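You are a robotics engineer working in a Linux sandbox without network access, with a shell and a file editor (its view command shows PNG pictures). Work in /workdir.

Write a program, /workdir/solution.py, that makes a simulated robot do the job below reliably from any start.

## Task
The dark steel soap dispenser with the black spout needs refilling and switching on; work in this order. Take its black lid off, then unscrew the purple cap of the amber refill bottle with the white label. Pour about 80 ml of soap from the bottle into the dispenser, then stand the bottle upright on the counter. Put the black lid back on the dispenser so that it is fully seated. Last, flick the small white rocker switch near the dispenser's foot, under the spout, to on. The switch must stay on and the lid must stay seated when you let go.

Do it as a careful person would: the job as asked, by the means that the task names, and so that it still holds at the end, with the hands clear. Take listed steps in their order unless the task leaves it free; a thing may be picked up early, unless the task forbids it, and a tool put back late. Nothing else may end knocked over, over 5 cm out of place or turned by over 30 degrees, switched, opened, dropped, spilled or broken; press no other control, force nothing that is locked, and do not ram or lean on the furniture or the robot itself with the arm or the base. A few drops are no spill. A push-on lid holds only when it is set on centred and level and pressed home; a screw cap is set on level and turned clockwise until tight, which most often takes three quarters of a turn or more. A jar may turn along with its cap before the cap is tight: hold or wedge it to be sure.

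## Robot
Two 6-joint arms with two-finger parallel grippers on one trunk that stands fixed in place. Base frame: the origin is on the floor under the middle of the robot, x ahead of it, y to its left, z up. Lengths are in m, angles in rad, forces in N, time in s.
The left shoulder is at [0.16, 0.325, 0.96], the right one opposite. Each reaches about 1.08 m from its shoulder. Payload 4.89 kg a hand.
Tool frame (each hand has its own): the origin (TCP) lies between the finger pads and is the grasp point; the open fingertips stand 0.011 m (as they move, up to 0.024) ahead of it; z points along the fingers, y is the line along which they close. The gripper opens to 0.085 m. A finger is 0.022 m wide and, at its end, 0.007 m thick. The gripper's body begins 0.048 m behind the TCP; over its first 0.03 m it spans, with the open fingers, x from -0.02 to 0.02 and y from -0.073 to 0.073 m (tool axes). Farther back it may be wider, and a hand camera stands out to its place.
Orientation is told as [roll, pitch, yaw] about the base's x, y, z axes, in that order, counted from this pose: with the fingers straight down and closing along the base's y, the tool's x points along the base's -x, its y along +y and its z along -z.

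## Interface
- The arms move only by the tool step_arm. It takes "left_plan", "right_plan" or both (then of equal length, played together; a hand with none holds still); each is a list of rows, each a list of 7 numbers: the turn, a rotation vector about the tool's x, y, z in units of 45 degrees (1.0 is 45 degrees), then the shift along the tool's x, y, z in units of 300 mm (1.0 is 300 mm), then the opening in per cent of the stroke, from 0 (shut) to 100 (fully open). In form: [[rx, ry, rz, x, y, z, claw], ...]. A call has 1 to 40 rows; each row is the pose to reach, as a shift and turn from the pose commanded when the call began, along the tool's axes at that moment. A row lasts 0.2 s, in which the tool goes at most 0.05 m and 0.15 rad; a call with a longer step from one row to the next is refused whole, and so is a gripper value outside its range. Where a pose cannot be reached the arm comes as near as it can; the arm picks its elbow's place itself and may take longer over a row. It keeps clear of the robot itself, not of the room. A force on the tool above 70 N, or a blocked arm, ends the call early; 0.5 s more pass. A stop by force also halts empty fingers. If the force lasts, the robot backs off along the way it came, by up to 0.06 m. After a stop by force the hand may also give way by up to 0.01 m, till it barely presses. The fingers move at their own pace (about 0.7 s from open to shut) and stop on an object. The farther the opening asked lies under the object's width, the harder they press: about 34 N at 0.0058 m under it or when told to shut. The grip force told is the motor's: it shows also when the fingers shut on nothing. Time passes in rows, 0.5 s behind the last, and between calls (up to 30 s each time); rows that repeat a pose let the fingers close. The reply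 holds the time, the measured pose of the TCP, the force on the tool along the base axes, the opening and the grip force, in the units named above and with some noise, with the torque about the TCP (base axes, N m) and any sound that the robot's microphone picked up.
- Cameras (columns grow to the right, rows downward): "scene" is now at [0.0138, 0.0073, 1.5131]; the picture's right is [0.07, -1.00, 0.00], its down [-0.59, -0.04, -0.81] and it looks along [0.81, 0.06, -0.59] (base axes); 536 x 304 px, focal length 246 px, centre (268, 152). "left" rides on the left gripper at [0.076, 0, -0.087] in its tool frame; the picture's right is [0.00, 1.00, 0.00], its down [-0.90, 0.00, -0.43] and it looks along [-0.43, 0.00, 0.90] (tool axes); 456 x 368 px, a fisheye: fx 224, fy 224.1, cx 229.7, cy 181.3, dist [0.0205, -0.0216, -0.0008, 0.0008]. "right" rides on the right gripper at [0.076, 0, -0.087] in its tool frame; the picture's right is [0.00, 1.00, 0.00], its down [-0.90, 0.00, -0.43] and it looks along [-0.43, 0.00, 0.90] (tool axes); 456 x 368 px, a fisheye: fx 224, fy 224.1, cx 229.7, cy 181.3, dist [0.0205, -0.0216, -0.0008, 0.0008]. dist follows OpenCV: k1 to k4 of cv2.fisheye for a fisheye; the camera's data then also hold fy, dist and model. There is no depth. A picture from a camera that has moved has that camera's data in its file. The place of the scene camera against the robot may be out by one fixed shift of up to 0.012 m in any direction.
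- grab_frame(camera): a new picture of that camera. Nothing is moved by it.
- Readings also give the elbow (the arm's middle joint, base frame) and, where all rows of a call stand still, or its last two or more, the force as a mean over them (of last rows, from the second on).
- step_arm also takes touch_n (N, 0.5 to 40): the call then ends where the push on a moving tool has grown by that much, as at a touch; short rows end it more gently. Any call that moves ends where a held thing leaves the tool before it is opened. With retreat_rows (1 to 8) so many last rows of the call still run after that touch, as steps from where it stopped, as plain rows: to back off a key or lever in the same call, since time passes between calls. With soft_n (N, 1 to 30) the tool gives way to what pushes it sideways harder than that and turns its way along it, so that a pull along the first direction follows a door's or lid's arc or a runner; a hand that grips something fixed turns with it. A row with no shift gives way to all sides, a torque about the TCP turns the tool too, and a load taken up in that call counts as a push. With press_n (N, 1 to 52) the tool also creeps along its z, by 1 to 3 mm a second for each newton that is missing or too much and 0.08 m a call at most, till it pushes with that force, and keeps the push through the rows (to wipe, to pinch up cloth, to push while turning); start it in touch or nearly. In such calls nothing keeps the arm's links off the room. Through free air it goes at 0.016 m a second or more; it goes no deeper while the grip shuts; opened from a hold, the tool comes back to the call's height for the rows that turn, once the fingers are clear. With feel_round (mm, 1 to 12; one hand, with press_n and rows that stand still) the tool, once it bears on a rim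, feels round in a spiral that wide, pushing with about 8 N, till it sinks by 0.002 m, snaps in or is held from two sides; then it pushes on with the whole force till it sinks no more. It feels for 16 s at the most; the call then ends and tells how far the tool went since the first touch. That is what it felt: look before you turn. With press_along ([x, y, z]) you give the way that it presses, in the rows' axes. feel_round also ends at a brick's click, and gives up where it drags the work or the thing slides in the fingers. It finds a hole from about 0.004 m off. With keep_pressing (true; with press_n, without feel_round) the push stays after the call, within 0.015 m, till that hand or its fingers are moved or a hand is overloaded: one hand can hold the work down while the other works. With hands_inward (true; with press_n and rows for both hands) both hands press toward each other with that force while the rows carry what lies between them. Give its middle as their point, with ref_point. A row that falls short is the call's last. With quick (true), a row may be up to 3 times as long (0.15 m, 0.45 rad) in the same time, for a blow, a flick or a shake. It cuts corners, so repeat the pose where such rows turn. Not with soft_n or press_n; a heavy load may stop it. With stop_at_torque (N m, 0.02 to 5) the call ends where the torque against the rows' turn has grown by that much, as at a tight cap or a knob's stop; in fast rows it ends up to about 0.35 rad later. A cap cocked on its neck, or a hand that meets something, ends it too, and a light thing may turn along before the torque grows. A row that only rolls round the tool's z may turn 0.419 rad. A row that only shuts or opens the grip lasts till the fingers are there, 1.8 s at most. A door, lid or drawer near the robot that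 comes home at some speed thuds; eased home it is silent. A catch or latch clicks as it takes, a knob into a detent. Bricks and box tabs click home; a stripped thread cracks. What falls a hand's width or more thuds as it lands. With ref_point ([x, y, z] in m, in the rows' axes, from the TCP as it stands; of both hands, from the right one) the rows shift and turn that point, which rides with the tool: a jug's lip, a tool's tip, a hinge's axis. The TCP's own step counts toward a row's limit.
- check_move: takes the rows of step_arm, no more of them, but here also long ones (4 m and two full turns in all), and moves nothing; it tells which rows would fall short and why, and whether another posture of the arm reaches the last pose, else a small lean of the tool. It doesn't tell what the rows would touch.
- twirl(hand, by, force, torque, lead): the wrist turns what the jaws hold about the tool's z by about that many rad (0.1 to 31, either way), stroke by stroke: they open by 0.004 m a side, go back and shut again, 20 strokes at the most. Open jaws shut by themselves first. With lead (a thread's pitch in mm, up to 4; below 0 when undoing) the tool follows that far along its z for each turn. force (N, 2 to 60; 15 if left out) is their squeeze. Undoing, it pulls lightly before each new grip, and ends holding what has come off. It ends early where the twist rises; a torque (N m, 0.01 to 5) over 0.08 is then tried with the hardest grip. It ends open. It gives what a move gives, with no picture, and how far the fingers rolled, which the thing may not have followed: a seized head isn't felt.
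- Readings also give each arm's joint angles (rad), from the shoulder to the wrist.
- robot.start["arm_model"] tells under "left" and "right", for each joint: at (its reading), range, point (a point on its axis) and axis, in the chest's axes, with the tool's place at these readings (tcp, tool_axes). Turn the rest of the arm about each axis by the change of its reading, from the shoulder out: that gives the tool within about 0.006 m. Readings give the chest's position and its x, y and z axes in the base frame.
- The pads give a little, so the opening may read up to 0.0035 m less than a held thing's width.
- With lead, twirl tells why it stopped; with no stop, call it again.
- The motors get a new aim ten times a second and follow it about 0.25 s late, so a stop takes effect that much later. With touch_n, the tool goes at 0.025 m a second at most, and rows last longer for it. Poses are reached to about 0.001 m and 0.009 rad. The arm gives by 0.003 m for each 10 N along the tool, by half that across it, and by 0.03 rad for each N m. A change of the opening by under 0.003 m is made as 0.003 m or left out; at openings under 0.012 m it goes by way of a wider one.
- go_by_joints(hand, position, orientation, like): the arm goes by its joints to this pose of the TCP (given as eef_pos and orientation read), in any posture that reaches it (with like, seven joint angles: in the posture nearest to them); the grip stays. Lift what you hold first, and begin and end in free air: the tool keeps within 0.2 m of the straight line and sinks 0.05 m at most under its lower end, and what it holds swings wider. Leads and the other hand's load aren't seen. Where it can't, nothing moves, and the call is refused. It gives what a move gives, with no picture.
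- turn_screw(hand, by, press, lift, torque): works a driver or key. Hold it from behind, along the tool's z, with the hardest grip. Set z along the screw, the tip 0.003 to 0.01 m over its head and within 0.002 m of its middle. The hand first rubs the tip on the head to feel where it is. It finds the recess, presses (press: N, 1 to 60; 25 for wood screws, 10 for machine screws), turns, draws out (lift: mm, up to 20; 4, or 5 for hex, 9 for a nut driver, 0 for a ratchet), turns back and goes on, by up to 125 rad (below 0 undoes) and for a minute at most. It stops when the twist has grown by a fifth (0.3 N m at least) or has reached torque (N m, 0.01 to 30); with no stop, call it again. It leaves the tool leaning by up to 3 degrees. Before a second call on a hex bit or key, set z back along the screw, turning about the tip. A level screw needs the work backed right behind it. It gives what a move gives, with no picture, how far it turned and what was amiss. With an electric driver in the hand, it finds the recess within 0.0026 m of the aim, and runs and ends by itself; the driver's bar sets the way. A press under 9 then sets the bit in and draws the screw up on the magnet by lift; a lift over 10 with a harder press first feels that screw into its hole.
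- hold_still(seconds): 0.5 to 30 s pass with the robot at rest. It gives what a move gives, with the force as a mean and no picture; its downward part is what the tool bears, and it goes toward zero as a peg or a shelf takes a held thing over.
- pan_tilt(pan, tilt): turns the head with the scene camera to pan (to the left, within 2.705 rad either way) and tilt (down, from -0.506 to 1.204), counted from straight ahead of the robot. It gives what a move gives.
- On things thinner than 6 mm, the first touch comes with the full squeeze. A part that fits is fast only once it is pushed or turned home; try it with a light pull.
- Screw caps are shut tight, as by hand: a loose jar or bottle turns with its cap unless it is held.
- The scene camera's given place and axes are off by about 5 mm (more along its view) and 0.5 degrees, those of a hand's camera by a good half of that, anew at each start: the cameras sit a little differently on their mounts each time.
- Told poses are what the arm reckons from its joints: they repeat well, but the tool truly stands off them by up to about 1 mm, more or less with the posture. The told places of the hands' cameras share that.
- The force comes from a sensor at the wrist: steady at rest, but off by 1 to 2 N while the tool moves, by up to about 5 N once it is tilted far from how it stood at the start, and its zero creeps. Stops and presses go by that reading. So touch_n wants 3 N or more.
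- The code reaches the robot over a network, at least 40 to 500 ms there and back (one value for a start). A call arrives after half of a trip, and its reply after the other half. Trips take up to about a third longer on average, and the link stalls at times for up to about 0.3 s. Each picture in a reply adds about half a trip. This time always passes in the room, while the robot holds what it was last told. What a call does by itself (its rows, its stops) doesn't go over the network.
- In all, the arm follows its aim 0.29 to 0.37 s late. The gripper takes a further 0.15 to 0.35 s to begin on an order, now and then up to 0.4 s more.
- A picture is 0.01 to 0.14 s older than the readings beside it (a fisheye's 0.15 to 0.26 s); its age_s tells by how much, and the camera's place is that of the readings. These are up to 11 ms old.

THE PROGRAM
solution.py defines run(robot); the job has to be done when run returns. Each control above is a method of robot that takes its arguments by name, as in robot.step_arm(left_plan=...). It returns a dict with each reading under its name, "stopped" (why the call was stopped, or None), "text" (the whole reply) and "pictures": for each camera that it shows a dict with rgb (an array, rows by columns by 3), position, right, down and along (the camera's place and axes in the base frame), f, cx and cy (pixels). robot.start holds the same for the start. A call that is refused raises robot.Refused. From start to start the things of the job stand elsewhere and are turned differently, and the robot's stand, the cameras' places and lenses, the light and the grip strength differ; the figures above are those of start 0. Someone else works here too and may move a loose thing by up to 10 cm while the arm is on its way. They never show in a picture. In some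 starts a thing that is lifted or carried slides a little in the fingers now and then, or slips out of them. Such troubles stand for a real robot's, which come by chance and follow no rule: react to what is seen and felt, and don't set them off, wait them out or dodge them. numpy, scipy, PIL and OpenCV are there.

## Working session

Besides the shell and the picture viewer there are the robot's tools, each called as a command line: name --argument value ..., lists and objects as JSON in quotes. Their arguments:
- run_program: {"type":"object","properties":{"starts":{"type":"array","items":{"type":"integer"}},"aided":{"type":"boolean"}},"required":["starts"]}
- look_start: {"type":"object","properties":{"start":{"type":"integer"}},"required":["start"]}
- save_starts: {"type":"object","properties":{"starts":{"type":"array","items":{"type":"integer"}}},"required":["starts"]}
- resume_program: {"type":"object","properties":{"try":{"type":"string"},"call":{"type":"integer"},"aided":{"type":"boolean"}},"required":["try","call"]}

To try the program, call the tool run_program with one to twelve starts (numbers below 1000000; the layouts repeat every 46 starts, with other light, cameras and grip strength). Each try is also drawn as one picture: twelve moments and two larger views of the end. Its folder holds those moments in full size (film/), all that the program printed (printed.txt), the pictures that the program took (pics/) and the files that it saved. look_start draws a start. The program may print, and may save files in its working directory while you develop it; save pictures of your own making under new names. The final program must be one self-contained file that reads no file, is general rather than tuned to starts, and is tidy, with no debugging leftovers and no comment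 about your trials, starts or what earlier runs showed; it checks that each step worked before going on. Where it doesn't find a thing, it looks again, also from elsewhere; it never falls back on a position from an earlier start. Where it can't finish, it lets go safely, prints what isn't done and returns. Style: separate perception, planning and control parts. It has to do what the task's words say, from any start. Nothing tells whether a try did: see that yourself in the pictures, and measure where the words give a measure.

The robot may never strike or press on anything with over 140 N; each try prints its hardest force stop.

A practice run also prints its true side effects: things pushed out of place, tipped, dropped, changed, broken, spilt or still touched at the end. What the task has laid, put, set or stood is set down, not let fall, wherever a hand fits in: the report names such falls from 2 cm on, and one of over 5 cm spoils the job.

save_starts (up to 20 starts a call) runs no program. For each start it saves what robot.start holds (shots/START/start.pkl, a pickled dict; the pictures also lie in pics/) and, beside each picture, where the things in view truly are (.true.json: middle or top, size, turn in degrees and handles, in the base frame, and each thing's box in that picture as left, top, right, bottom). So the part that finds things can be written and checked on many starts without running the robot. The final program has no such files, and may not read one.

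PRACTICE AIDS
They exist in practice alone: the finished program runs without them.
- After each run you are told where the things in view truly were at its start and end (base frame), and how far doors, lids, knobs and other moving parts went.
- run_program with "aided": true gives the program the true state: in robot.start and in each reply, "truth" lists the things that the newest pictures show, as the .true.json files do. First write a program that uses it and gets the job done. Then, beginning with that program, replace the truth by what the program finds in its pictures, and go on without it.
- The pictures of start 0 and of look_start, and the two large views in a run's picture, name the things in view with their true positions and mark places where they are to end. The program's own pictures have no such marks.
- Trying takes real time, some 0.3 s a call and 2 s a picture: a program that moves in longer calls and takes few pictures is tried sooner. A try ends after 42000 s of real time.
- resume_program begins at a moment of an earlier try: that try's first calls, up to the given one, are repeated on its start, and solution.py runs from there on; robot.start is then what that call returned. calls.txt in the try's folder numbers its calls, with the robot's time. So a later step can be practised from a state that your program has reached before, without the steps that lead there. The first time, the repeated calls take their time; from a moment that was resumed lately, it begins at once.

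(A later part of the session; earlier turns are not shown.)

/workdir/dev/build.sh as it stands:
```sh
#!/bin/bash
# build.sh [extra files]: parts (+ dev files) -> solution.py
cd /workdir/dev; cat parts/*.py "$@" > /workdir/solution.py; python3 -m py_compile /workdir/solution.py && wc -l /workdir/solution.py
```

```bash
cd /workdir/dev; ./lg.sh 036
```

```text
#### 036_start48
|find_t@0|take_l@12
[14 26] track bottle right v5 s 0.72 sh 1.00
[16 28] track bottle right v6 s 0.73 sh 1.00
[18 32] track bottle right v7 s 0.65 sh 1.00
[20 35] track bottle right v8 s 0.56 sh 0.70
[24 41] load bottle v9 s 0.59 sh 0.53 w 0.0635 seat [-98.7, -0.6, 10.7]
[26 43] load bottle v10 s 0.63 sh 0.54 w 0.0635 seat [-98.8, -0.3, 10.8]
[31 53] track dispenser right v11 s 0.60 sh 1.00
[33 55] track dispenser right v12 s 0.60 sh 1.00
[35 58] track dispenser right v13 s 0.57 sh 0.97
[37 62] track dispenser right v14 s 0.40 sh 0.58
[41 71] track dispenser left v15 s 0.59 sh 1.00
[43 72] track dispenser left v16 s 0.58 sh 1.00
[45 75] track dispenser left v17 s 0.59 sh 1.00
[47 78] track dispenser left v18 s 0.59 sh 0.92
[51 87] load lid v19 s 0.64 sh 0.87 w 0.0692 seat [-0.8, 0.0, 19.0]
[52 87] load lid v20 s 0.63 sh 0.87 w 0.0692 seat [-0.8, 0.0, 19.0]
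[53 87] load lid v21 s 0.64 sh 0.87 w 0.0692 seat [-0.8, 0.0, 19.0]
[56 101] load lid v22 s 0.53 sh 0.87 w 0.0692 seat [-0.8, 0.0, 19.0]
[60 108] track lid left v23 s 0.79 sh 1.00|unscre@63
[65 121] track bottle right v24 s 0.77 sh 1.00
[67 123] track bottle right v25 s 0.73 sh 1.00
[69 126] track bottle right v26 s 0.75 sh 1.00
[72 133] track bottle left v27 s 0.76 sh 0.95 gauge 32.0 7.1 v27
[75 140] track bottle right v28 s 0.76 sh 1.00
[77 142] track bottle right v29 s 0.76 sh 1.00
[79 145] track bottle right v30 s 0.66 sh 1.00
[81 149] track bottle right v31 s 0.60 sh 0.71
[85 154] load bottle v32 s 0.60 sh 0.53 w 0.0635 seat [-99.3, -0.5, 9.8]
[87 156] load bottle v33 s 0.56 sh 0.54 w 0.0635 seat [-99.1, -0.5, 10.3]
[90 163] track bottle left v34 s 0.64 sh 0.82
[92 165] track bottle left v35 s 0.63 sh 0.80
[94 167] track bottle left v36 s 0.59 sh 0.79
[99 196] load cap v37 s 0.46 sh 0.68 w 0.0334 seat [0.0, 0.0, 21.6]
[100 196] load cap v38 s 0.49 sh 0.70 w 0.0334 seat [0.0, 0.0, 21.6]
[101 196] load cap v39 s 0.47 sh 0.68 w 0.0334 seat [0.0, 0.0, 21.6]
[104 211] load cap v40 s 0.44 sh 0.70 w 0.0334 seat [0.0, 0.0, 21.6]|pour_s@107
[109 223] track dispenser left v41 s 0.63 sh 1.00
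[111 225] load bottle v42 s 0.67 sh 0.54 w 0.0635 seat [-99.2, -0.5, 11.1]
[113 229] load bottle v43 s 0.69 sh 0.57 w 0.0635 seat [-99.0, -0.2, 11.4]
[114 229] track dispenser left v44 s 0.63 sh 1.00
[116 234] load bottle v45 s 0.53 sh 0.60 w 0.0635 seat [-98.4, 0.2, 11.7]
[117 234] track dispenser left v46 s 0.64 sh 1.00
[119 238] load bottle v47 s 0.69 sh 0.61 w 0.0635 seat [-98.1, 0.8, 11.6]
[120 238] track dispenser left v48 s 0.64 sh 1.00 tipped 125.0
[126 266] load bottle v49 s 0.71 sh 0.54 w 0.0635 seat [-99.4, 0.2, 11.5]
[128 268] load bottle v50 s 0.66 sh 0.54 w 0.0635 seat [-99.6, 0.3, 11.3]
[134 279] track bottle right v51 s 0.78 sh 1.00
[136 282] track bottle right v52 s 0.76 sh 1.00
[138 284] track bottle right v53 s 0.78 sh 1.00
[141 292] track bottle left v54 s 0.75 sh 1.00
[143 295] track bottle left v55 s 0.74 sh 1.00 gauge 13.4 1.3 v55|seat_l@144
[146 305] track lid left v56 s 0.75 sh 1.00
[148 307] track lid left v57 s 0.77 sh 1.00
[150 310] track lid left v58 s 0.80 sh 1.00
[152 312] track lid left v59 s 0.71 sh 1.00
[156 317] load lid v60 s 0.59 sh 0.87 w 0.0692 seat [0.4, 0.0, 19.1]
[157 317] load lid v61 s 0.60 sh 0.87 w 0.0692 seat [0.4, 0.0, 19.1]
[162 331] track dispenser left v64 s 0.34 sh 1.00 2.5s
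[163 331] load lid v65 s 0.68 sh 0.87 w 0.0692 seat [0.4, -0.0, 19.1]
[167 336] track dispenser left v68 s 0.18 sh 1.00 2.5s
[168 336] load lid v69 s 0.66 sh 0.86 w 0.0692 seat [0.4, -0.0, 19.1]
[170 340] track dispenser left v70 s 0.64 sh 0.62
[171 340] load lid v71 s 0.62 sh 0.87 w 0.0692 seat [0.4, -0.0, 19.1] snap|switch@185
[187 364] track dispenser left v72 s 0.62 sh 1.00
[189 367] track dispenser left v73 s 0.64 sh 0.92
[191 370] track dispenser left v74 s 0.67 sh 0.71
[198 382] track dispenser right v75 s 0.67 sh 0.79
[200 384] track dispenser right v76 s 0.60 sh 0.66 click poke 58.0 10 0.0 True|put_di@207
[210 405] track dispenser left v77 s 0.61 sh 1.00
#### 036_start49
|find_t@0|take_l@12
[14 28] track dispenser right v5 s 0.58 sh 1.00
[16 31] track dispenser right v6 s 0.53 sh 0.94
[18 34] track dispenser right v7 s 0.42 sh 0.56
[22 41] track dispenser left v8 s 0.66 sh 1.00
[24 44] track dispenser left v9 s 0.65 sh 1.00
[26 46] track dispenser left v10 s 0.61 sh 0.91
[30 55] load lid v11 s 0.63 sh 0.87 w 0.0695 seat [-0.5, 0.0, 18.4]
[31 55] load lid v12 s 0.62 sh 0.87 w 0.0695 seat [-0.5, 0.0, 18.4]
[32 55] load lid v13 s 0.62 sh 0.87 w 0.0695 seat [-0.5, 0.0, 18.4]
[34 61] load lid v14 s 0.58 sh 0.86 w 0.0695 seat [-0.5, 0.0, 18.4]
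[38 67] track lid left v15 s 0.67 sh 1.00|unscre@41
[43 78] track bottle right v16 s 0.77 sh 1.00
[45 80] track bottle right v17 s 0.74 sh 1.00 gauge 34.3 12.6 v17
[47 82] track bottle right v18 s 0.77 sh 1.00
[49 85] track bottle right v19 s 0.64 sh 1.00
[51 88] track bottle right v20 s 0.60 sh 0.72
[55 92] load bottle v21 s 0.66 sh 0.68 w 0.0616 seat [-99.2, -0.4, 10.5]
[57 97] load bottle v22 s 0.70 sh 0.68 w 0.0616 seat [-99.4, -0.8, 10.7]
[60 103] track bottle left v23 s 0.67 sh 0.80
[62 105] track bottle left v24 s 0.67 sh 0.80
[64 107] track bottle left v25 s 0.68 sh 0.79
[69 136] load cap v26 s 0.50 sh 0.70 w 0.0331 seat [-0.0, -0.0, 21.5]
[70 136] load cap v27 s 0.59 sh 0.68 w 0.0331 seat [0.1, -0.1, 20.2]
[71 136] load cap v28 s 0.60 sh 0.66 w 0.0331 seat [0.1, -0.1, 20.2]
[73 144] load cap v29 s 0.69 sh 0.68 w 0.0331 seat [0.1, -0.1, 20.2]|pour_s@76
[78 152] track dispenser left v30 s 0.68 sh 1.00
[80 154] load bottle v31 s 0.70 sh 0.69 w 0.0616 seat [-99.0, -0.9, 10.7]
[82 157] load bottle v32 s 0.72 sh 0.70 w 0.0616 seat [-99.0, -0.9, 10.5]
[83 157] track dispenser left v33 s 0.67 sh 1.00
[85 161] load bottle v34 s 0.60 sh 0.70 w 0.0616 seat [-98.3, -1.0, 11.4]
[86 161] track dispenser left v35 s 0.68 sh 1.00
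[88 164] load bottle v36 s 0.61 sh 0.72 w 0.0616 seat [-98.3, -0.9, 11.6]
[89 164] track dispenser left v37 s 0.68 sh 0.98 tipped 118.7
[95 190] load bottle v38 s 0.49 sh 0.67 w 0.0616 seat [-97.8, -0.4, 10.0]
[97 195] SLID bottle [-0.9, 0.1, -8.7] 3.4 s 0.55
[97 195] load bottle v39 s 0.55 sh 0.60 w 0.0616 seat [-98.7, -0.3, 1.3]
[99 196] load bottle v40 s 0.56 sh 0.61 w 0.0616 seat [-99.0, -0.8, 1.6]
[105 206] track bottle right v41 s 0.80 sh 1.00
[107 208] track bottle right v42 s 0.77 sh 1.00 gauge 9.3 5.7 v42|seat_l@108
[110 214] track lid left v43 s 0.69 sh 1.00
[112 215] track lid left v44 s 0.63 sh 1.00
[114 217] track lid left v45 s 0.61 sh 1.00
[116 220] track lid left v46 s 0.61 sh 1.00
[120 225] load lid v47 s 0.55 sh 0.86 w 0.0692 seat [-0.3, 0.0, 18.9]
[121 225] load lid v48 s 0.55 sh 0.87 w 0.0692 seat [-0.3, 0.0, 18.9]
[125 230] track dispenser left v51 s 0.25 sh 1.00 2.6s
[126 230] load lid v52 s 0.55 sh 0.86 w 0.0692 seat [-0.3, -0.0, 18.9]
[130 234] track dispenser left v55 s 0.51 sh 0.98 2.6s
[131 234] load lid v56 s 0.66 sh 0.87 w 0.0692 seat [-0.3, -0.0, 18.9]
[133 238] track dispenser left v57 s 0.73 sh 0.64
[134 238] load lid v58 s 0.62 sh 0.86 w 0.0692 seat [-0.3, -0.0, 18.9] snap|switch@147
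[149 259] track dispenser left v59 s 0.70 sh 1.00
[151 261] track dispenser left v60 s 0.69 sh 0.91
[153 263] track dispenser left v61 s 0.69 sh 0.71
[157 268] load dispenser v62 s 0.67 sh 0.57 w 0.0718 seat [3.1, 0.1, 133.5]
[159 270] load dispenser v63 s 0.72 sh 0.57 w 0.0718 seat [3.3, 0.0, 133.3] carried disp to [0.0, 0.0, 0.0] 15.0
[165 282] track dispenser right v64 s 0.58 sh 0.77
[167 283] track dispenser right v65 s 0.56 sh 0.60 click poke -58.0 10 0.0 True|put_di@176
[178 303] load dispenser v66 s 0.69 sh 0.55 w 0.0718 seat [3.2, -0.3, 132.9]
[180 305] load dispenser v67 s 0.63 sh 0.57 w 0.0718 seat [3.4, -0.3, 132.8] carried disp to [0.0, 0.0, 0.0] 0.0
[184 312] track dispenser left v68 s 0.67 sh 1.00
#### 036_start50
|find_t@0|take_l@12
[18 38] track dispenser left v5 s 0.63 sh 0.94
[20 40] track dispenser left v6 s 0.58 sh 0.86
[22 43] track dispenser left v7 s 0.50 sh 0.64
[26 49] load dispenser v8 s 0.47 sh 0.52 w 0.0722 seat [-33.5, 1.2, 133.7]
[28 51] load dispenser v9 s 0.42 sh 0.51 w 0.0722 seat [-33.3, 1.0, 133.2] carried disp to [-31.0, 0.0, 0.0] -2.0
[34 69] track dispenser right v10 s 0.65 sh 1.00
[36 71] track dispenser right v11 s 0.63 sh 1.00
[38 74] track dispenser right v12 s 0.64 sh 0.99
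[40 78] track dispenser right v13 s 0.52 sh 0.57
[44 85] track dispenser left v14 s 0.64 sh 1.00
[46 87] track dispenser left v15 s 0.63 sh 1.00
[48 90] track dispenser left v16 s 0.63 sh 0.96
[50 93] track dispenser left v17 s 0.58 sh 0.91
[54 102] load lid v18 s 0.52 sh 0.86 w 0.069 seat [4.3, 0.0, 20.6]
[55 102] load lid v19 s 0.53 sh 0.86 w 0.069 seat [4.3, 0.0, 20.6]
[56 102] load lid v20 s 0.53 sh 0.86 w 0.069 seat [4.3, 0.0, 20.6]
[58 110] SLID lid [0.4, 0.1, 3.5] 0.5 s 0.60
[58 110] load lid v21 s 0.60 sh 0.88 w 0.0675 seat [4.7, 0.1, 24.1]
[62 116] track lid left v22 s 0.70 sh 1.00|unscre@65
[67 127] track bottle right v23 s 0.79 sh 1.00
[69 129] track bottle right v24 s 0.81 sh 1.00 gauge 32.5 8.1 v24
[71 132] track bottle right v25 s 0.77 sh 1.00
[73 135] track bottle right v26 s 0.68 sh 0.95
[75 139] track bottle right v27 s 0.65 sh 0.65
[79 145] load bottle v28 s 0.60 sh 0.49 w 0.0616 seat [-99.4, 0.1, 9.0]
[81 149] SLID bottle [-4.1, -0.3, -0.4] 0.3 s 0.58
[81 149] load bottle v29 s 0.58 sh 0.49 w 0.0616 seat [-103.4, -0.2, 8.6]
[84 155] track bottle left v30 s 0.54 sh 0.80
[86 158] track bottle left v31 s 0.55 sh 0.78
[88 160] track bottle left v32 s 0.50 sh 0.79
[93 189] load cap v33 s 0.68 sh 0.66 w 0.0331 seat [-0.0, -0.4, 18.6]
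[94 189] load cap v34 s 0.78 sh 0.66 w 0.0331 seat [-0.0, -0.4, 18.6]
[95 189] load cap v35 s 0.77 sh 0.66 w 0.0331 seat [-0.0, -0.4, 18.6]
[97 198] load cap v36 s 0.82 sh 0.66 w 0.0331 seat [-0.0, -0.4, 18.6]|pour_s@100
[102 212] track dispenser left v37 s 0.68 sh 1.00
[104 214] load bottle v38 s 0.72 sh 0.46 w 0.0616 seat [-102.4, -0.1, 9.1]
[106 217] load bottle v39 s 0.69 sh 0.46 w 0.0616 seat [-102.8, 0.5, 9.5]
[107 217] track dispenser left v40 s 0.68 sh 1.00
[109 222] load bottle v41 s 0.64 sh 0.46 w 0.0616 seat [-103.3, 0.1, 9.5]
[110 222] track dispenser left v42 s 0.69 sh 1.00
[112 226] load bottle v43 s 0.67 sh 0.46 w 0.0616 seat [-103.5, -0.2, 9.6]
[113 226] track dispenser left v44 s 0.69 sh 1.00 tipped 125.0
[119 254] load bottle v45 s 0.60 sh 0.47 w 0.0616 seat [-101.6, 0.1, 8.7]
[121 258] load bottle v46 s 0.66 sh 0.48 w 0.0616 seat [-101.7, 0.0, 8.1]
[127 270] track bottle right v47 s 0.81 sh 1.00
[129 273] track bottle right v48 s 0.73 sh 1.00
[131 276] track bottle right v49 s 0.83 sh 1.00 gauge 14.1 0.4 v49|seat_l@132
[134 282] track lid left v50 s 0.77 sh 1.00
[136 284] track lid left v51 s 0.69 sh 1.00
[138 287] track lid left v52 s 0.72 sh 1.00
[140 290] track lid left v53 s 0.71 sh 1.00
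[144 295] load lid v54 s 0.71 sh 0.87 w 0.0686 seat [3.4, 0.0, 20.9]
[145 295] load lid v55 s 0.70 sh 0.87 w 0.0686 seat [3.4, 0.0, 20.9]
[146 295] load lid v56 s 0.71 sh 0.87 w 0.0686 seat [3.4, 0.0, 20.9]
[148 302] track dispenser left v57 s 0.58 sh 0.78
[149 302] load lid v58 s 0.54 sh 0.85 w 0.0686 seat [3.4, 0.0, 20.9]
[151 304] track dispenser left v59 s 0.64 sh 0.60
[152 304] load lid v60 s 0.54 sh 0.86 w 0.0686 seat [3.4, 0.0, 20.9] snap|switch@166
[168 334] track dispenser left v61 s 0.63 sh 0.94
[170 337] track dispenser left v62 s 0.55 sh 0.86
[172 340] track dispenser left v63 s 0.40 sh 0.64
[179 353] track dispenser right v64 s 0.55 sh 0.85
[181 355] track dispenser right v65 s 0.53 sh 0.69 click poke 58.0 10 0.0 True|put_di@188
[190 375] load dispenser v66 s 0.39 sh 0.47 w 0.0718 seat [-35.1, 1.2, 132.3]
[192 377] load dispenser v67 s 0.45 sh 0.47 w 0.0718 seat [-35.0, 1.2, 132.2] carried disp to [0.0, 0.0, 0.0] 0.0
[196 385] track dispenser left v68 s 0.62 sh 0.95
#### 036_start57
|find_t@0|take_l@12
[14 25] track dispenser right v5 s 0.56 sh 1.00
[16 27] track dispenser right v6 s 0.54 sh 1.00
[18 30] track dispenser right v7 s 0.50 sh 0.97
[20 33] track dispenser right v8 s 0.48 sh 0.57
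[24 39] track dispenser left v9 s 0.65 sh 1.00
[26 41] track dispenser left v10 s 0.61 sh 1.00
[28 43] track dispenser left v11 s 0.62 sh 1.00
[30 45] track dispenser left v12 s 0.55 sh 0.94
[34 54] load lid v13 s 0.70 sh 0.87 w 0.0685 seat [3.7, 0.0, 20.7]
[35 54] load lid v14 s 0.72 sh 0.86 w 0.0685 seat [3.7, 0.0, 20.7]
[36 54] load lid v15 s 0.70 sh 0.87 w 0.0685 seat [3.7, 0.0, 20.7]
[38 60] load lid v16 s 0.65 sh 0.87 w 0.0685 seat [3.7, 0.0, 20.7]
[42 67] track lid left v17 s 0.77 sh 1.00|unscre@45
[47 77] track bottle right v18 s 0.73 sh 1.00
[49 79] track bottle right v19 s 0.75 sh 1.00 gauge 33.2 7.3 v19
[51 81] track bottle right v20 s 0.72 sh 1.00
[53 84] track bottle right v21 s 0.69 sh 1.00
[55 87] track bottle right v22 s 0.67 sh 0.71
[59 92] load bottle v23 s 0.56 sh 0.54 w 0.062 seat [-99.8, -0.6, 10.0]
[61 96] load bottle v24 s 0.54 sh 0.54 w 0.062 seat [-100.1, -0.7, 10.3]
[64 102] track bottle left v25 s 0.66 sh 0.80
[66 104] track bottle left v26 s 0.63 sh 0.81
[68 106] track bottle left v27 s 0.68 sh 0.79
[73 135] load cap v28 s 0.64 sh 0.70 w 0.0333 seat [0.0, 0.0, 21.6]
[74 135] load cap v29 s 0.62 sh 0.70 w 0.0333 seat [0.0, 0.0, 21.6]
[75 135] load cap v30 s 0.63 sh 0.68 w 0.0333 seat [0.0, 0.0, 21.6]
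[77 143] load cap v31 s 0.60 sh 0.67 w 0.0333 seat [0.0, 0.0, 21.6]|pour_s@80
[82 154] track dispenser left v32 s 0.61 sh 1.00
[84 155] load bottle v33 s 0.66 sh 0.54 w 0.062 seat [-99.9, -0.7, 10.6]
[86 158] load bottle v34 s 0.62 sh 0.54 w 0.0615 seat [-99.9, -1.0, 10.9]
[87 158] track dispenser left v35 s 0.60 sh 1.00
[89 162] SLID bottle [-5.3, -0.2, 0.4] 1.0 s 0.55
[89 162] load bottle v36 s 0.55 sh 0.53 w 0.0612 seat [-105.1, -1.2, 11.3]
[90 162] track dispenser left v37 s 0.61 sh 1.00
[92 165] load bottle v38 s 0.50 sh 0.52 w 0.0612 seat [-105.0, -1.5, 11.0]
[93 165] track dispenser left v39 s 0.63 sh 1.00 tipped 122.4
[99 192] SLID bottle [1.3, 0.9, -2.7] 1.1 s 0.63
[99 192] load bottle v40 s 0.63 sh 0.52 w 0.0612 seat [-103.7, -0.6, 8.3]
[101 196] load bottle v41 s 0.61 sh 0.52 w 0.0612 seat [-103.6, -0.4, 8.1]
[107 206] track bottle right v42 s 0.73 sh 1.00
[109 208] track bottle right v43 s 0.75 sh 1.00
[111 210] track bottle right v44 s 0.76 sh 1.00
[114 219] track bottle left v45 s 0.86 sh 0.91
[116 221] track bottle left v46 s 0.82 sh 0.91
[118 224] track bottle left v47 s 0.79 sh 0.90 gauge 14.5 0.2 v47|seat_l@119
[121 231] track lid left v48 s 0.76 sh 1.00
[123 232] track lid left v49 s 0.75 sh 1.00
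[125 235] track lid left v50 s 0.76 sh 1.00
[127 237] track lid left v51 s 0.78 sh 1.00
[131 242] load lid v52 s 0.68 sh 0.88 w 0.0688 seat [2.6, 0.0, 20.3]
[132 242] load lid v53 s 0.69 sh 0.88 w 0.0688 seat [2.6, 0.0, 20.3]
[136 248] track dispenser left v56 s 0.22 sh 1.00 2.6s
[137 248] load lid v57 s 0.74 sh 0.87 w 0.0688 seat [2.6, 0.0, 20.3]
[141 252] track dispenser left v60 s 0.62 sh 1.00 2.5s
[142 252] load lid v61 s 0.72 sh 0.87 w 0.0688 seat [2.6, 0.0, 20.3]
[144 256] track dispenser left v62 s 0.66 sh 0.59
[145 256] load lid v63 s 0.69 sh 0.86 w 0.0688 seat [2.6, 0.0, 20.3] snap|switch@160
[162 285] track dispenser left v64 s 0.66 sh 0.96
[164 288] track dispenser left v65 s 0.68 sh 0.88
[166 290] track dispenser left v66 s 0.74 sh 0.68
[173 303] track dispenser right v67 s 0.60 sh 0.78
[175 305] track dispenser right v68 s 0.55 sh 0.64 click poke 58.0 10 0.0 True|put_di@182
[185 326] track dispenser left v69 s 0.65 sh 0.96
#### 036_start61
|find_t@0|take_l@12
[14 27] track dispenser right v5 s 0.66 sh 1.00
[16 29] track dispenser right v6 s 0.63 sh 1.00
[18 33] track dispenser right v7 s 0.58 sh 1.00
[20 36] track dispenser right v8 s 0.56 sh 0.75
[24 46] track dispenser left v9 s 0.61 sh 1.00
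[26 48] track dispenser left v10 s 0.59 sh 0.94
[28 50] track dispenser left v11 s 0.60 sh 0.86
[30 53] track dispenser left v12 s 0.57 sh 0.78
[34 63] load lid v13 s 0.67 sh 0.88 w 0.0692 seat [-12.4, 0.0, 18.1]
[35 63] load lid v14 s 0.66 sh 0.88 w 0.0692 seat [-12.4, 0.0, 18.1]
[36 63] load lid v15 s 0.65 sh 0.88 w 0.0692 seat [-12.4, 0.0, 18.1]
[38 70] load lid v16 s 0.64 sh 0.88 w 0.0692 seat [-12.4, 0.0, 18.1]
[42 77] track lid left v17 s 0.64 sh 1.00|unscre@45
[47 92] track bottle right v18 s 0.80 sh 1.00
[49 94] track bottle right v19 s 0.83 sh 1.00
[52 102] track bottle left v20 s 0.77 sh 0.92
[54 104] track bottle left v21 s 0.84 sh 0.94
[56 107] track bottle left v22 s 0.72 sh 0.94 gauge 0.0 0.0 v22
[59 115] track bottle right v23 s 0.78 sh 1.00
[61 118] track bottle right v24 s 0.72 sh 1.00
[63 122] track bottle right v25 s 0.69 sh 0.70
[67 128] load bottle v26 s 0.55 sh 0.57 w 0.0627 seat [-99.5, -0.3, 10.5]
[69 131] load bottle v27 s 0.54 sh 0.54 w 0.0627 seat [-99.4, -0.5, 10.9]
[74 140] track bottle right v28 s 0.80 sh 1.00
[76 143] track bottle right v29 s 0.75 sh 1.00 gauge 32.2 9.3 v29
[78 145] track bottle right v30 s 0.77 sh 1.00
[80 149] track bottle right v31 s 0.70 sh 1.00
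[82 152] track bottle right v32 s 0.65 sh 0.69
[86 158] load bottle v33 s 0.58 sh 0.53 w 0.0627 seat [-99.3, -0.8, 9.9]
[88 163] load bottle v34 s 0.58 sh 0.58 w 0.0627 seat [-99.2, -0.1, 10.6]
[91 170] track bottle left v35 s 0.64 sh 0.81
[93 172] track bottle left v36 s 0.67 sh 0.80
[95 174] track bottle left v37 s 0.66 sh 0.81
[100 205] load cap v38 s 0.63 sh 0.68 w 0.0332 seat [-0.1, 0.0, 21.5]
[101 205] load cap v39 s 0.64 sh 0.68 w 0.0332 seat [-0.1, 0.0, 21.5]
[102 205] load cap v40 s 0.63 sh 0.68 w 0.0332 seat [-0.1, -0.0, 21.5]
[104 211] load cap v41 s 0.67 sh 0.66 w 0.0332 seat [-0.1, -0.0, 21.5]|pour_s@107
[109 224] track dispenser left v42 s 0.71 sh 1.00
[111 226] load bottle v43 s 0.69 sh 0.55 w 0.0627 seat [-99.2, -0.4, 10.9]
[113 229] load bottle v44 s 0.67 sh 0.54 w 0.0627 seat [-99.3, -0.6, 10.9]
[114 229] track dispenser left v45 s 0.72 sh 1.00
[116 234] load bottle v46 s 0.58 sh 0.60 w 0.0627 seat [-98.3, -0.3, 11.3]
[117 234] track dispenser left v47 s 0.71 sh 1.00
[119 238] load bottle v48 s 0.63 sh 0.59 w 0.0627 seat [-98.6, -0.3, 11.3]
[120 238] track dispenser left v49 s 0.73 sh 0.92 tipped 125.0
[126 266] load bottle v50 s 0.68 sh 0.54 w 0.0627 seat [-99.1, -0.5, 11.2]
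[128 272] load bottle v51 s 0.71 sh 0.53 w 0.0627 seat [-99.4, -0.5, 11.0]
[134 284] track bottle right v52 s 0.84 sh 1.00
[136 286] track bottle right v53 s 0.88 sh 1.00
[139 294] track bottle left v54 s 0.81 sh 0.95
[141 296] track bottle left v55 s 0.87 sh 0.94
[143 299] track bottle left v56 s 0.61 sh 0.94 gauge 13.2 0.2 v56|seat_l@144
[146 308] track lid left v57 s 0.79 sh 1.00
[148 310] track lid left v58 s 0.78 sh 1.00
[150 312] track lid left v59 s 0.71 sh 1.00
[152 315] track lid left v60 s 0.70 sh 1.00
[156 322] load lid v61 s 0.69 sh 0.87 w 0.0683 seat [6.9, 0.0, 20.8]
[157 322] load lid v62 s 0.69 sh 0.87 w 0.0683 seat [6.9, 0.0, 20.8]
[161 328] track dispenser left v65 s 0.30 sh 0.96 2.5s
[162 328] load lid v66 s 0.68 sh 0.88 w 0.0683 seat [6.9, 0.0, 20.8]
[164 333] track dispenser left v67 s 0.64 sh 0.86
[165 333] load lid v68 s 0.68 sh 0.87 w 0.0683 seat [6.9, 0.0, 20.8]
[167 335] track dispenser left v69 s 0.59 sh 0.59
[168 335] load lid v70 s 0.65 sh 0.88 w 0.0683 seat [6.9, 0.0, 20.8] snap|switch@182
[184 367] track dispenser left v71 s 0.66 sh 0.95
[186 370] track dispenser left v72 s 0.59 sh 0.87
[188 373] track dispenser left v73 s 0.50 sh 0.68
[192 378] load dispenser v74 s 0.43 sh 0.55 w 0.0721 seat [-32.1, -0.4, 130.0]
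[194 380] load dispenser v75 s 0.45 sh 0.54 w 0.0721 seat [-31.9, -0.6, 129.7] carried disp to [0.0, 0.0, 0.0] 15.0
[202 397] track dispenser right v76 s 0.66 sh 0.80
[204 399] track dispenser right v77 s 0.59 sh 0.67 click poke 58.0 10 0.0 True|put_di@211
[213 420] load dispenser v78 s 0.48 sh 0.54 w 0.0721 seat [-31.6, -0.7, 129.5]
[215 422] load dispenser v79 s 0.48 sh 0.53 w 0.0721 seat [-31.6, -0.9, 129.3] carried disp to [0.0, 0.0, 0.0] 0.0
[219 429] track dispenser left v80 s 0.67 sh 0.96
#### 036_start62
|find_t@0|take_l@12
[14 32] track dispenser right v5 s 0.71 sh 1.00
[16 34] track dispenser right v6 s 0.67 sh 1.00
[18 38] track dispenser right v7 s 0.61 sh 1.00
[20 42] track dispenser right v8 s 0.51 sh 0.79
[24 51] track dispenser left v9 s 0.59 sh 1.00
[26 54] track dispenser left v10 s 0.57 sh 0.91
[28 57] track dispenser left v11 s 0.57 sh 0.82
[30 60] track dispenser left v12 s 0.61 sh 0.76
[34 70] load lid v13 s 0.71 sh 0.87 w 0.0688 seat [-12.8, 0.0, 18.1]
[35 70] load lid v14 s 0.74 sh 0.87 w 0.0688 seat [-12.8, 0.0, 18.1]
[36 70] load lid v15 s 0.71 sh 0.87 w 0.0688 seat [-12.8, 0.0, 18.1]
[38 78] load lid v16 s 0.61 sh 0.86 w 0.0688 seat [-12.8, 0.0, 18.1]
[42 86] track lid left v17 s 0.69 sh 1.00|unscre@45
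[47 100] track bottle right v18 s 0.82 sh 1.00
[49 103] track bottle right v19 s 0.76 sh 1.00
[51 106] track bottle right v20 s 0.81 sh 1.00
[54 114] track bottle left v21 s 0.70 sh 0.83
[56 118] track bottle left v22 s 0.78 sh 0.83
[58 121] track bottle left v23 s 0.77 sh 0.83
[60 129] track bottle left v24 s 0.74 sh 0.84 gauge 33.7 5.2 v24
[63 137] track bottle right v25 s 0.78 sh 1.00
[65 140] track bottle right v26 s 0.80 sh 1.00
[67 144] track bottle right v27 s 0.72 sh 1.00
[69 148] track bottle right v28 s 0.65 sh 0.70
[73 154] load bottle v29 s 0.62 sh 0.63 w 0.0628 seat [-99.2, -0.5, 9.7]
[75 156] load bottle v30 s 0.66 sh 0.62 w 0.0628 seat [-99.2, -0.4, 9.8]
[78 164] track bottle left v31 s 0.64 sh 0.80
[80 166] track bottle left v32 s 0.64 sh 0.79
[82 169] track bottle left v33 s 0.67 sh 0.80
[87 200] load cap v34 s 0.69 sh 0.70 w 0.0331 seat [0.0, 0.0, 21.5]
[88 200] load cap v35 s 0.67 sh 0.70 w 0.0331 seat [0.0, 0.0, 21.5]
[89 200] load cap v36 s 0.69 sh 0.70 w 0.0331 seat [0.0, 0.0, 21.5]
[92 215] load cap v37 s 0.61 sh 0.66 w 0.0331 seat [0.1, -0.1, 19.3]|pour_s@95
[97 226] track dispenser left v38 s 0.69 sh 1.00
[99 229] load bottle v39 s 0.67 sh 0.58 w 0.0628 seat [-98.9, -0.8, 9.6]
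[101 232] load bottle v40 s 0.73 sh 0.63 w 0.0628 seat [-98.4, -0.5, 9.4]
[102 232] track dispenser left v41 s 0.69 sh 1.00
[104 238] load bottle v42 s 0.65 sh 0.56 w 0.0628 seat [-99.5, -0.5, 9.2]
[105 238] track dispenser left v43 s 0.68 sh 1.00
[107 242] load bottle v44 s 0.66 sh 0.55 w 0.0628 seat [-99.8, -1.3, 9.5]
[108 242] track dispenser left v45 s 0.68 sh 1.00 tipped 120.4
[114 271] load bottle v46 s 0.74 sh 0.61 w 0.0628 seat [-98.5, -0.5, 9.3]
[116 275] load bottle v47 s 0.70 sh 0.63 w 0.0628 seat [-98.7, -0.4, 9.6]
[122 288] track bottle right v48 s 0.86 sh 1.00
[124 290] track bottle right v49 s 0.78 sh 1.00
[126 294] track bottle right v50 s 0.85 sh 1.00
[129 302] track bottle left v51 s 0.69 sh 0.88
[131 305] track bottle left v52 s 0.80 sh 0.88
[133 308] track bottle left v53 s 0.77 sh 0.87
[135 316] track bottle left v54 s 0.74 sh 0.88
[137 322] track bottle left v55 s 0.70 sh 0.88
[139 325] track bottle left v56 s 0.82 sh 0.89 gauge 19.5 0.1 v56|seat_l@140
[142 332] track lid left v57 s 0.86 sh 1.00
[144 334] track lid left v58 s 0.84 sh 1.00
[146 338] track lid left v59 s 0.83 sh 1.00
[148 341] track lid left v60 s 0.79 sh 1.00
[152 347] load lid v61 s 0.73 sh 0.86 w 0.0684 seat [4.0, -0.0, 20.8]
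[153 347] load lid v62 s 0.71 sh 0.87 w 0.0684 seat [4.0, -0.0, 20.8]
[157 355] track dispenser left v65 s 0.20 sh 1.00 2.6s
[158 355] SLID lid [0.5, 0.0, 3.0] 1.1 s 0.52
[158 355] load lid v66 s 0.52 sh 0.87 w 0.0672 seat [4.5, 0.0, 23.8]
[162 361] track dispenser left v69 s 0.22 sh 1.00 2.5s
[163 361] load lid v70 s 0.53 sh 0.88 w 0.0672 seat [4.5, 0.0, 23.8]
[165 368] track dispenser left v71 s 0.63 sh 0.59
[166 368] load lid v72 s 0.50 sh 0.87 w 0.0672 seat [4.5, 0.0, 23.8]
[182 398] SLID lid [-1.0, -0.2, -5.5] 2.9 s 0.54
[182 398] load lid v73 s 0.54 sh 0.84 w 0.0684 seat [3.5, -0.2, 18.3] snap|switch@196
[198 430] track dispenser left v74 s 0.64 sh 0.96
[200 433] track dispenser left v75 s 0.64 sh 0.87
[202 437] track dispenser left v76 s 0.62 sh 0.67
[209 453] track dispenser right v77 s 0.68 sh 0.76
[211 455] track dispenser right v78 s 0.70 sh 0.61 click poke 72.0 10 0.0 True|put_di@221
[224 485] track dispenser left v79 s 0.64 sh 0.95
```

View /workdir/runs/036_start62/film.png

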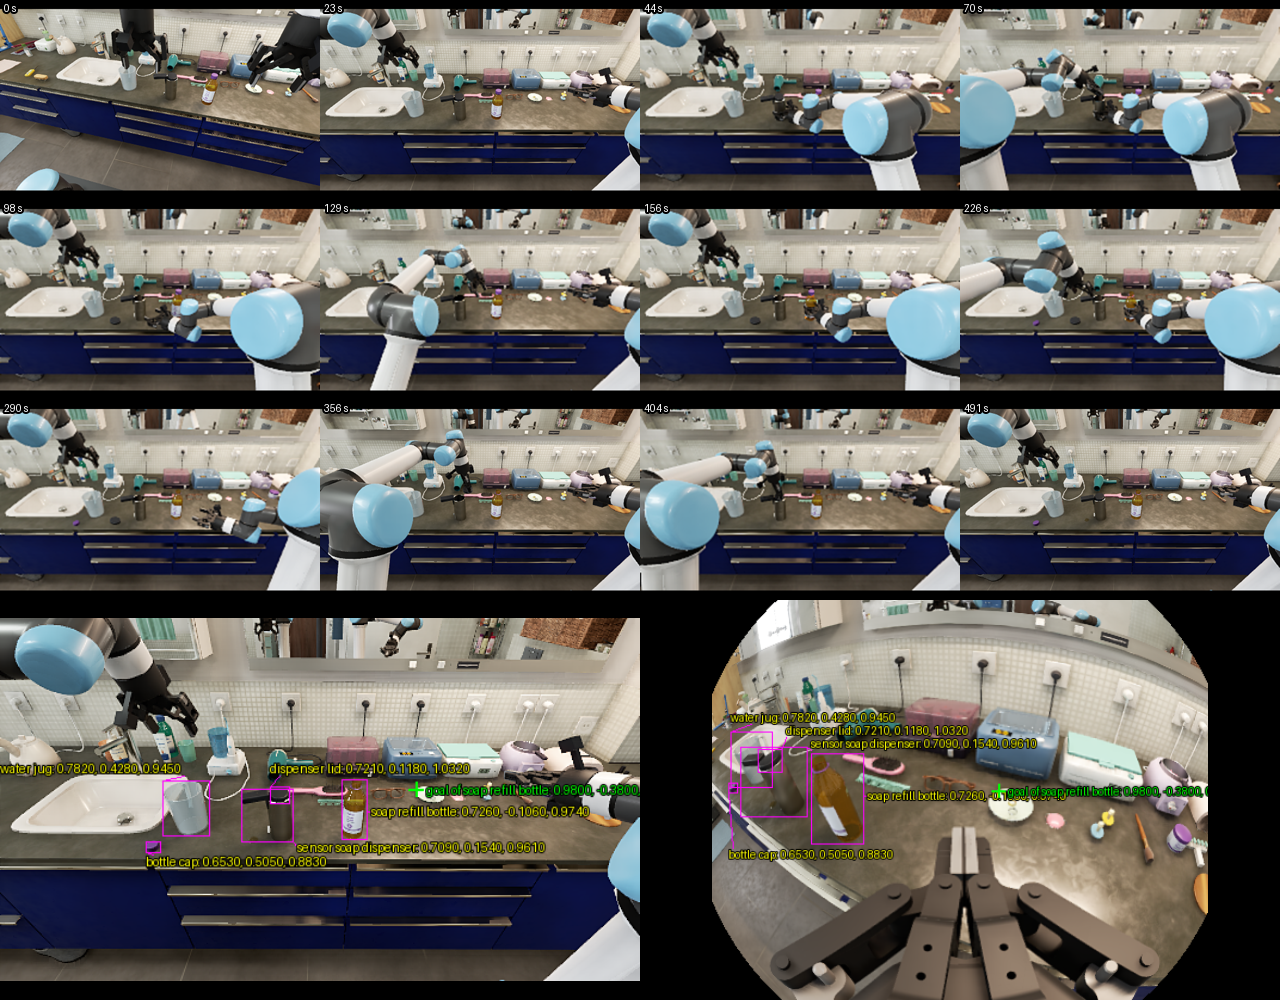

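```bash
cd /workdir; ls runs | sed 's/_start.*//' | uniq -c | awk '{printf "%s(%s) ", $2, $1}'; echo; ls runs/036_start49; sed -n 78,96p runs/036_start49/calls.txt | cut -c1-200; grep -l -i "weigh\|gram\| ml" runs/0[012]*/printed.txt runs/0[012]*/log.txt 2>/dev/null | head -20
```

```text
002(1) 004(1) 005(1) 006(1) 007(1) 008(1) 009(1) 010(3) 011(3) 012(12) 013(2) 014(1) 015(1) 016(1) 017(1) 018(1) 019(1) 020(1) 021(1) 022(3) 023(10) 024(4) 025(6) 026(8) 027(10) 028(10) 029(8) 030(1) 031(1) 032(6) 033(6) 034(6) 035(6) 036(6) 
calls.txt
data.pkl
film
film.png
log.txt
pics
printed.txt
solution.py
78 152.3 s grab_frame
79 153.9 s step_arm
80 153.9 s grab_frame
81 156.8 s step_arm
82 156.8 s grab_frame
83 157.1 s grab_frame
84 161.3 s step_arm
85 161.3 s grab_frame
86 161.6 s grab_frame
87 164.2 s step_arm
88 164.3 s grab_frame
89 164.5 s grab_frame
90 167.6 s step_arm
91 180.1 s hold_still
92 183.3 s step_arm
93 185.4 s hold_still
94 190.2 s step_arm
95 190.4 s grab_frame
96 194.8 s step_arm
runs/005_start8/printed.txt
runs/007_start8/printed.txt
runs/009_start8/printed.txt
runs/011_start0/printed.txt
runs/011_start25/printed.txt
runs/011_start8/printed.txt
```

```bash
cd /workdir/dev; grep -n -i "weigh\| ml\|3050\|RETAIN" *.py | grep -v "weights" | cut -c1-220 | head -30; ls /workdir
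```

```text
c1.py:5:    def weigh():
c1.py:23:        W = weigh(); hands.release(RIGHT); n = len(_VIEWS)
e2.py:21:    b.move('right', g + UP * 0.01, v=0.005); print('weight', mean(b, 'right') - f0); b.show('right')
e4.py:11:    b.move('right', bc + UP * (H + 0.012), v=0.005); print('weight', mean(b, 'right', 2) - f0, mean(b, 'right', 2) - f0); b.snap('right', 'd3')
e6.py:14:    def weigh(n=10):
e6.py:19:        F = np.array(F); print('WEIGH', b.last['time'], F[:, 2], F.mean(0), F.std(0))
e6.py:25:    look('0'); weigh()
e6.py:33:        path((88, 0), (60, 0.02), (40, 0.08), (0, 0.14)); look(str(deg)); weigh()
x6.py:20:sub('i','STEEPEST = deg(RETAINED[0][1])','STEEPEST, POUR_MARGIN = deg(RETAINED[0][1]), 0.008')
__pycache__
dev
pics
runs
shots
solution.py
start0
v
```

```bash
cd /workdir; echo ----; cat dev/c1.py; echo ----; cat dev/e6.py; for f in runs/009_start8 runs/011_start0 runs/011_start25 runs/011_start8; do echo "## $f"; grep -i "weigh\| ml\|level" $f/printed.txt | cut -c1-220 | head -20; done
```

```text
----
resume_at('019_start0', 'pour_soap')
def _run(robot):
    job = Job(robot); scene, hands, driver = job.scene, job.hands, job.driver
    def mean(t=1.0): return np.array(driver.call('hold_still', seconds=t)['right_mean force'])
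    def weigh():
        out = []
        for k in range(4):
            driver.push(RIGHT, UP * 0.002); a = mean(); driver.grip(RIGHT, 0.075); b = mean(); driver.push(RIGHT, -UP * 0.002); driver.grip(RIGHT, 0)
            out.append(round(float(b[2] - a[2]), 2))
        return out
    pour = plan_pour(scene.world, scene.loads[RIGHT]); dispenser, seat = scene.places["dispenser"], scene.loads[RIGHT].seat
    busy = scene.world.with_arm(RIGHT, pour.sweep(dispenser, seat) + [driver.pose(RIGHT)], GRIP_WIDTH["bottle"], scene.loads[RIGHT])
    hands.travel(LEFT, plan_looks(busy, LEFT, dispenser.at + UP * 0.13, 0.3, deg(45))[0])
    for angle in (0, 100, 104, 108, 112, 116, 122, 135):
        F = []
        if angle:
            hands.grasp(RIGHT, 'bottle', plan_bottle_grasp); hands.lift(RIGHT)
            seat = scene.loads[RIGHT].seat; P = lambda a, b: [pour.pose(dispenser, seat, t) for t in deg(np.linspace(a, b, int(abs(a - b) / 6) + 2))]
            hands.travel(RIGHT, pour.pose(dispenser, seat, 0.0)); driver.follow(RIGHT, P(0, 90)); driver.follow(RIGHT, P(90, angle))
            F = [round(float(mean(0.5)[2]), 2) for k in range(10)]; log('lean', _r((driver.pose(RIGHT) @ seat).lean, 57.3))
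            driver.follow(RIGHT, P(angle, 80)); driver.wait(1); driver.follow(RIGHT, P(80, 0))
        job.move_bottle(np.array([0.75, -0.15, 0.875]), lambda w: True, ())
        W = weigh(); hands.release(RIGHT); n = len(_VIEWS)
        print(angle, 'flow', F, 'W', W, 'level', _r(job.gauge_soap(RIGHT), 1, 4), n, len(_VIEWS))
----
def run(robot):
    b = Bot(robot); b.claw['right'] = 0
    c = np.array([0.7549, 0.1183, 0.875]); st = np.array([0.71, -0.04, 0.875]); H = 0.08
    az = np.radians(45); R = side(az, np.radians(8)); d = hd(az + np.pi / 2)
    def pose(deg, back):
        th = np.radians(deg); Q = rotv(-hd(az) * th)
        m = c + UP * (0.15 + 0.042 + 0.05 * max(0, np.cos(th))) - d * (0.0 + back)
        return m - Q @ (UP * (0.198 - H)), Q @ R
    def path(*w):
        L = []; cur = b.cmd['right']
        for x in w:
            x = pose(*x); L += b.line('right', *x, v=0.025, w=0.14, start=cur); cur = x
        b.play({'right': L + [L[-1]]})
    def weigh(n=10):
        F = []
        p, Rr = b.cmd['right']
        for i in range(n):
            b.play({'right': [(p + UP * 0.004, Rr, 0), (p, Rr, 0)]}); F.append(mean(b, 'right', 0.7))
        F = np.array(F); print('WEIGH', b.last['time'], F[:, 2], F.mean(0), F.std(0))
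    p, Rv = view_pose(c + UP * 0.17, np.radians(-50), np.radians(70), 0.24); b.move('left', p, Rv)
    def look(tag):
        b.snap('right', 'f_r' + tag); b.snap('left', 'f_l' + tag)
        p, Rr = b.cmd['right']
        b.move('right', c + [-0.03, -0.15, H + 0.06], hold=1); b.snap('left', 'f_m' + tag); b.move('right', p)
    look('0'); weigh()
    for deg in (93, 96, 99, 102, 106, 112):
        path((40, 0.08), (60, 0.02), (88, 0))
        f = mean(b, 'right', 1); print('pre', f)
        b.move('right', *pose(deg, 0), w=0.07)
        for i in range(8):
            f = mean(b, 'right', 0.5); print('  w', deg, b.last['time'], f, extra(b))
            if i == 0: b.snap('left', f'f_p{deg}'); b.snap('right', f'f_q{deg}')
        path((88, 0), (60, 0.02), (40, 0.08), (0, 0.14)); look(str(deg)); weigh()
## runs/009_start8
WEIGH 315.3 [-2.25 -2.02 -2.2  -2.01 -1.84 -2.21 -2.23 -2.14 -2.04 -2.  ] [ 0.49   3.917 -2.094] [0.2485 0.1762 0.1259]
WEIGH 360.2 [-1.83 -1.7  -2.3  -2.07 -2.1  -2.   -2.29 -2.17 -2.44 -1.86] [ 0.578  3.789 -2.076] [0.1369 0.0864 0.2219]
WEIGH 405.1 [-1.9  -1.76 -2.14 -1.96 -2.12 -2.19 -1.7  -2.39 -1.97 -2.26] [ 0.305  3.771 -2.039] [0.0737 0.1758 0.2085]
WEIGH 450.5 [-1.72 -1.57 -1.79 -1.85 -1.94 -1.88 -1.82 -2.1  -2.16 -2.  ] [ 0.18   3.741 -1.883] [0.1038 0.1183 0.167 ]
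WEIGH 496.1 [-1.61 -1.6  -1.74 -1.75 -1.95 -2.02 -1.72 -1.63 -1.71 -1.6 ] [ 0.266  3.808 -1.733] [0.153  0.113  0.1384]
WEIGH 542.1 [-1.24 -1.47 -1.49 -1.38 -1.5  -1.2  -1.35 -1.66 -1.37 -1.06] [ 0.513  3.926 -1.372] [0.163  0.1714 0.1636]
WEIGH 588.4 [-1.03 -1.06 -1.52 -1.16 -1.19 -1.17 -0.94 -1.18 -1.33 -1.17] [ 0.379  3.819 -1.175] [0.1523 0.114  0.1527]
## runs/011_start0
WEIGHT [-0.01 -0.1   1.58] [-0.14 -0.22  1.48] [-0.21 -0.31  1.83]
## runs/011_start25
WEIGHT [-0.52 -0.05  1.99] [-0.23  0.06  1.6 ] [0.23 0.15 1.39]
## runs/011_start8
WEIGHT [0.24 0.12 1.66] [0.01 0.   1.34] [-0.09  0.1   1.29]
```

```bash
cd /workdir; sed -n '/== seat_lid/,/== put_disp/p' runs/036_start62/log.txt | grep -v "track lid" | cut -c1-160
```

```text
[140 329] == seat_lid
[150 346] close left lid 0.0684 z [0.16, -0.06, -0.99] x [-0.9, 0.4, -0.17] F [0.1, -1.3, 2.4]
[152 347] load lid v61 s 0.73 sh 0.86 w 0.0684  seat [4.0, -0.0, 20.8]
[153 347] load lid v62 s 0.71 sh 0.87 w 0.0684  seat [4.0, -0.0, 20.8]
[157 355] about dispenser left v63 0.47 -> 0.47 [-3.0, 2.0, -0.0]
[157 355] track dispenser left v65 s 0.20 sh 1.00  2.6s
[158 355] SLID lid [0.5, 0.0, 3.0] 1.1 s 0.52
[158 355] load lid v66 s 0.52 sh 0.87 w 0.0672  seat [4.5, 0.0, 23.8]
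[162 361] about dispenser left v67 0.47 -> 0.47 [2.0, 1.0, -0.0]
[162 361] track dispenser left v69 s 0.22 sh 1.00  2.5s
[163 361] load lid v70 s 0.53 sh 0.88 w 0.0672  seat [4.5, 0.0, 23.8]
[165 368] track dispenser left v71 s 0.63 sh 0.59  
[166 368] load lid v72 s 0.50 sh 0.87 w 0.0672  seat [4.5, 0.0, 23.8]
[171 379] bear 18 [0.8, 0.5, 16.6] 1049.9
[173 382] bear 30 [-1.4, 0.5, 25.0] 1049.4
[176 388] bear 48 [1.2, -2.3, 41.4] 1044.2
[180 395] bear 3 [-0.4, 0.6, 3.9] 1044.3
[182 398] SLID lid [-1.0, -0.2, -5.5] 2.9 s 0.54
[182 398] load lid v73 s 0.54 sh 0.84 w 0.0684  seat [3.5, -0.2, 18.3]
[188 409] bear 18 [-0.2, 0.0, 15.3] 1049.6
[189 411]     step_arm None ['heard: snap'] 
[190 413] bear 30 [-2.7, 0.3, 26.8] 1048.3
[194 419] bear 3 [-0.5, -0.6, 5.0] 1048.3
[196 424] == switch_on
[198 430] track dispenser left v74 s 0.64 sh 0.96  
[200 433] track dispenser left v75 s 0.64 sh 0.87  
[202 437] track dispenser left v76 s 0.62 sh 0.67  
[204 442] close left dispenser 0.072 z [0.0, -0.01, -1.0] x [0.33, -0.94, 0.01] F [0.3, -0.3, 2.1]
[207 448] bear 12 [-1.3, -0.5, 10.1] 1009.4
[209 453] track dispenser right v77 s 0.68 sh 0.76  
[211 455] track dispenser right v78 s 0.70 sh 0.61  
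[215 462] bear 12 [0.0, -3.2, 11.2] 1009.0
[217 470]     step_arm stopped in row 25 (right hand): the force on the tool changed by as much as was asked; the ['heard: click'] 
[218 472] poke 72.0 10 0.0 True
[220 475] bear 3 [-0.7, -0.5, 2.9] 1007.8
[221 480] == put_dispenser_back
```

```bash
cd /workdir/dev; ./build.sh; md5sum ../solution.py
```

```text
2223 /workdir/solution.py
2d6bcfb3f7c910e03285da36a53861ca  ../solution.py
```

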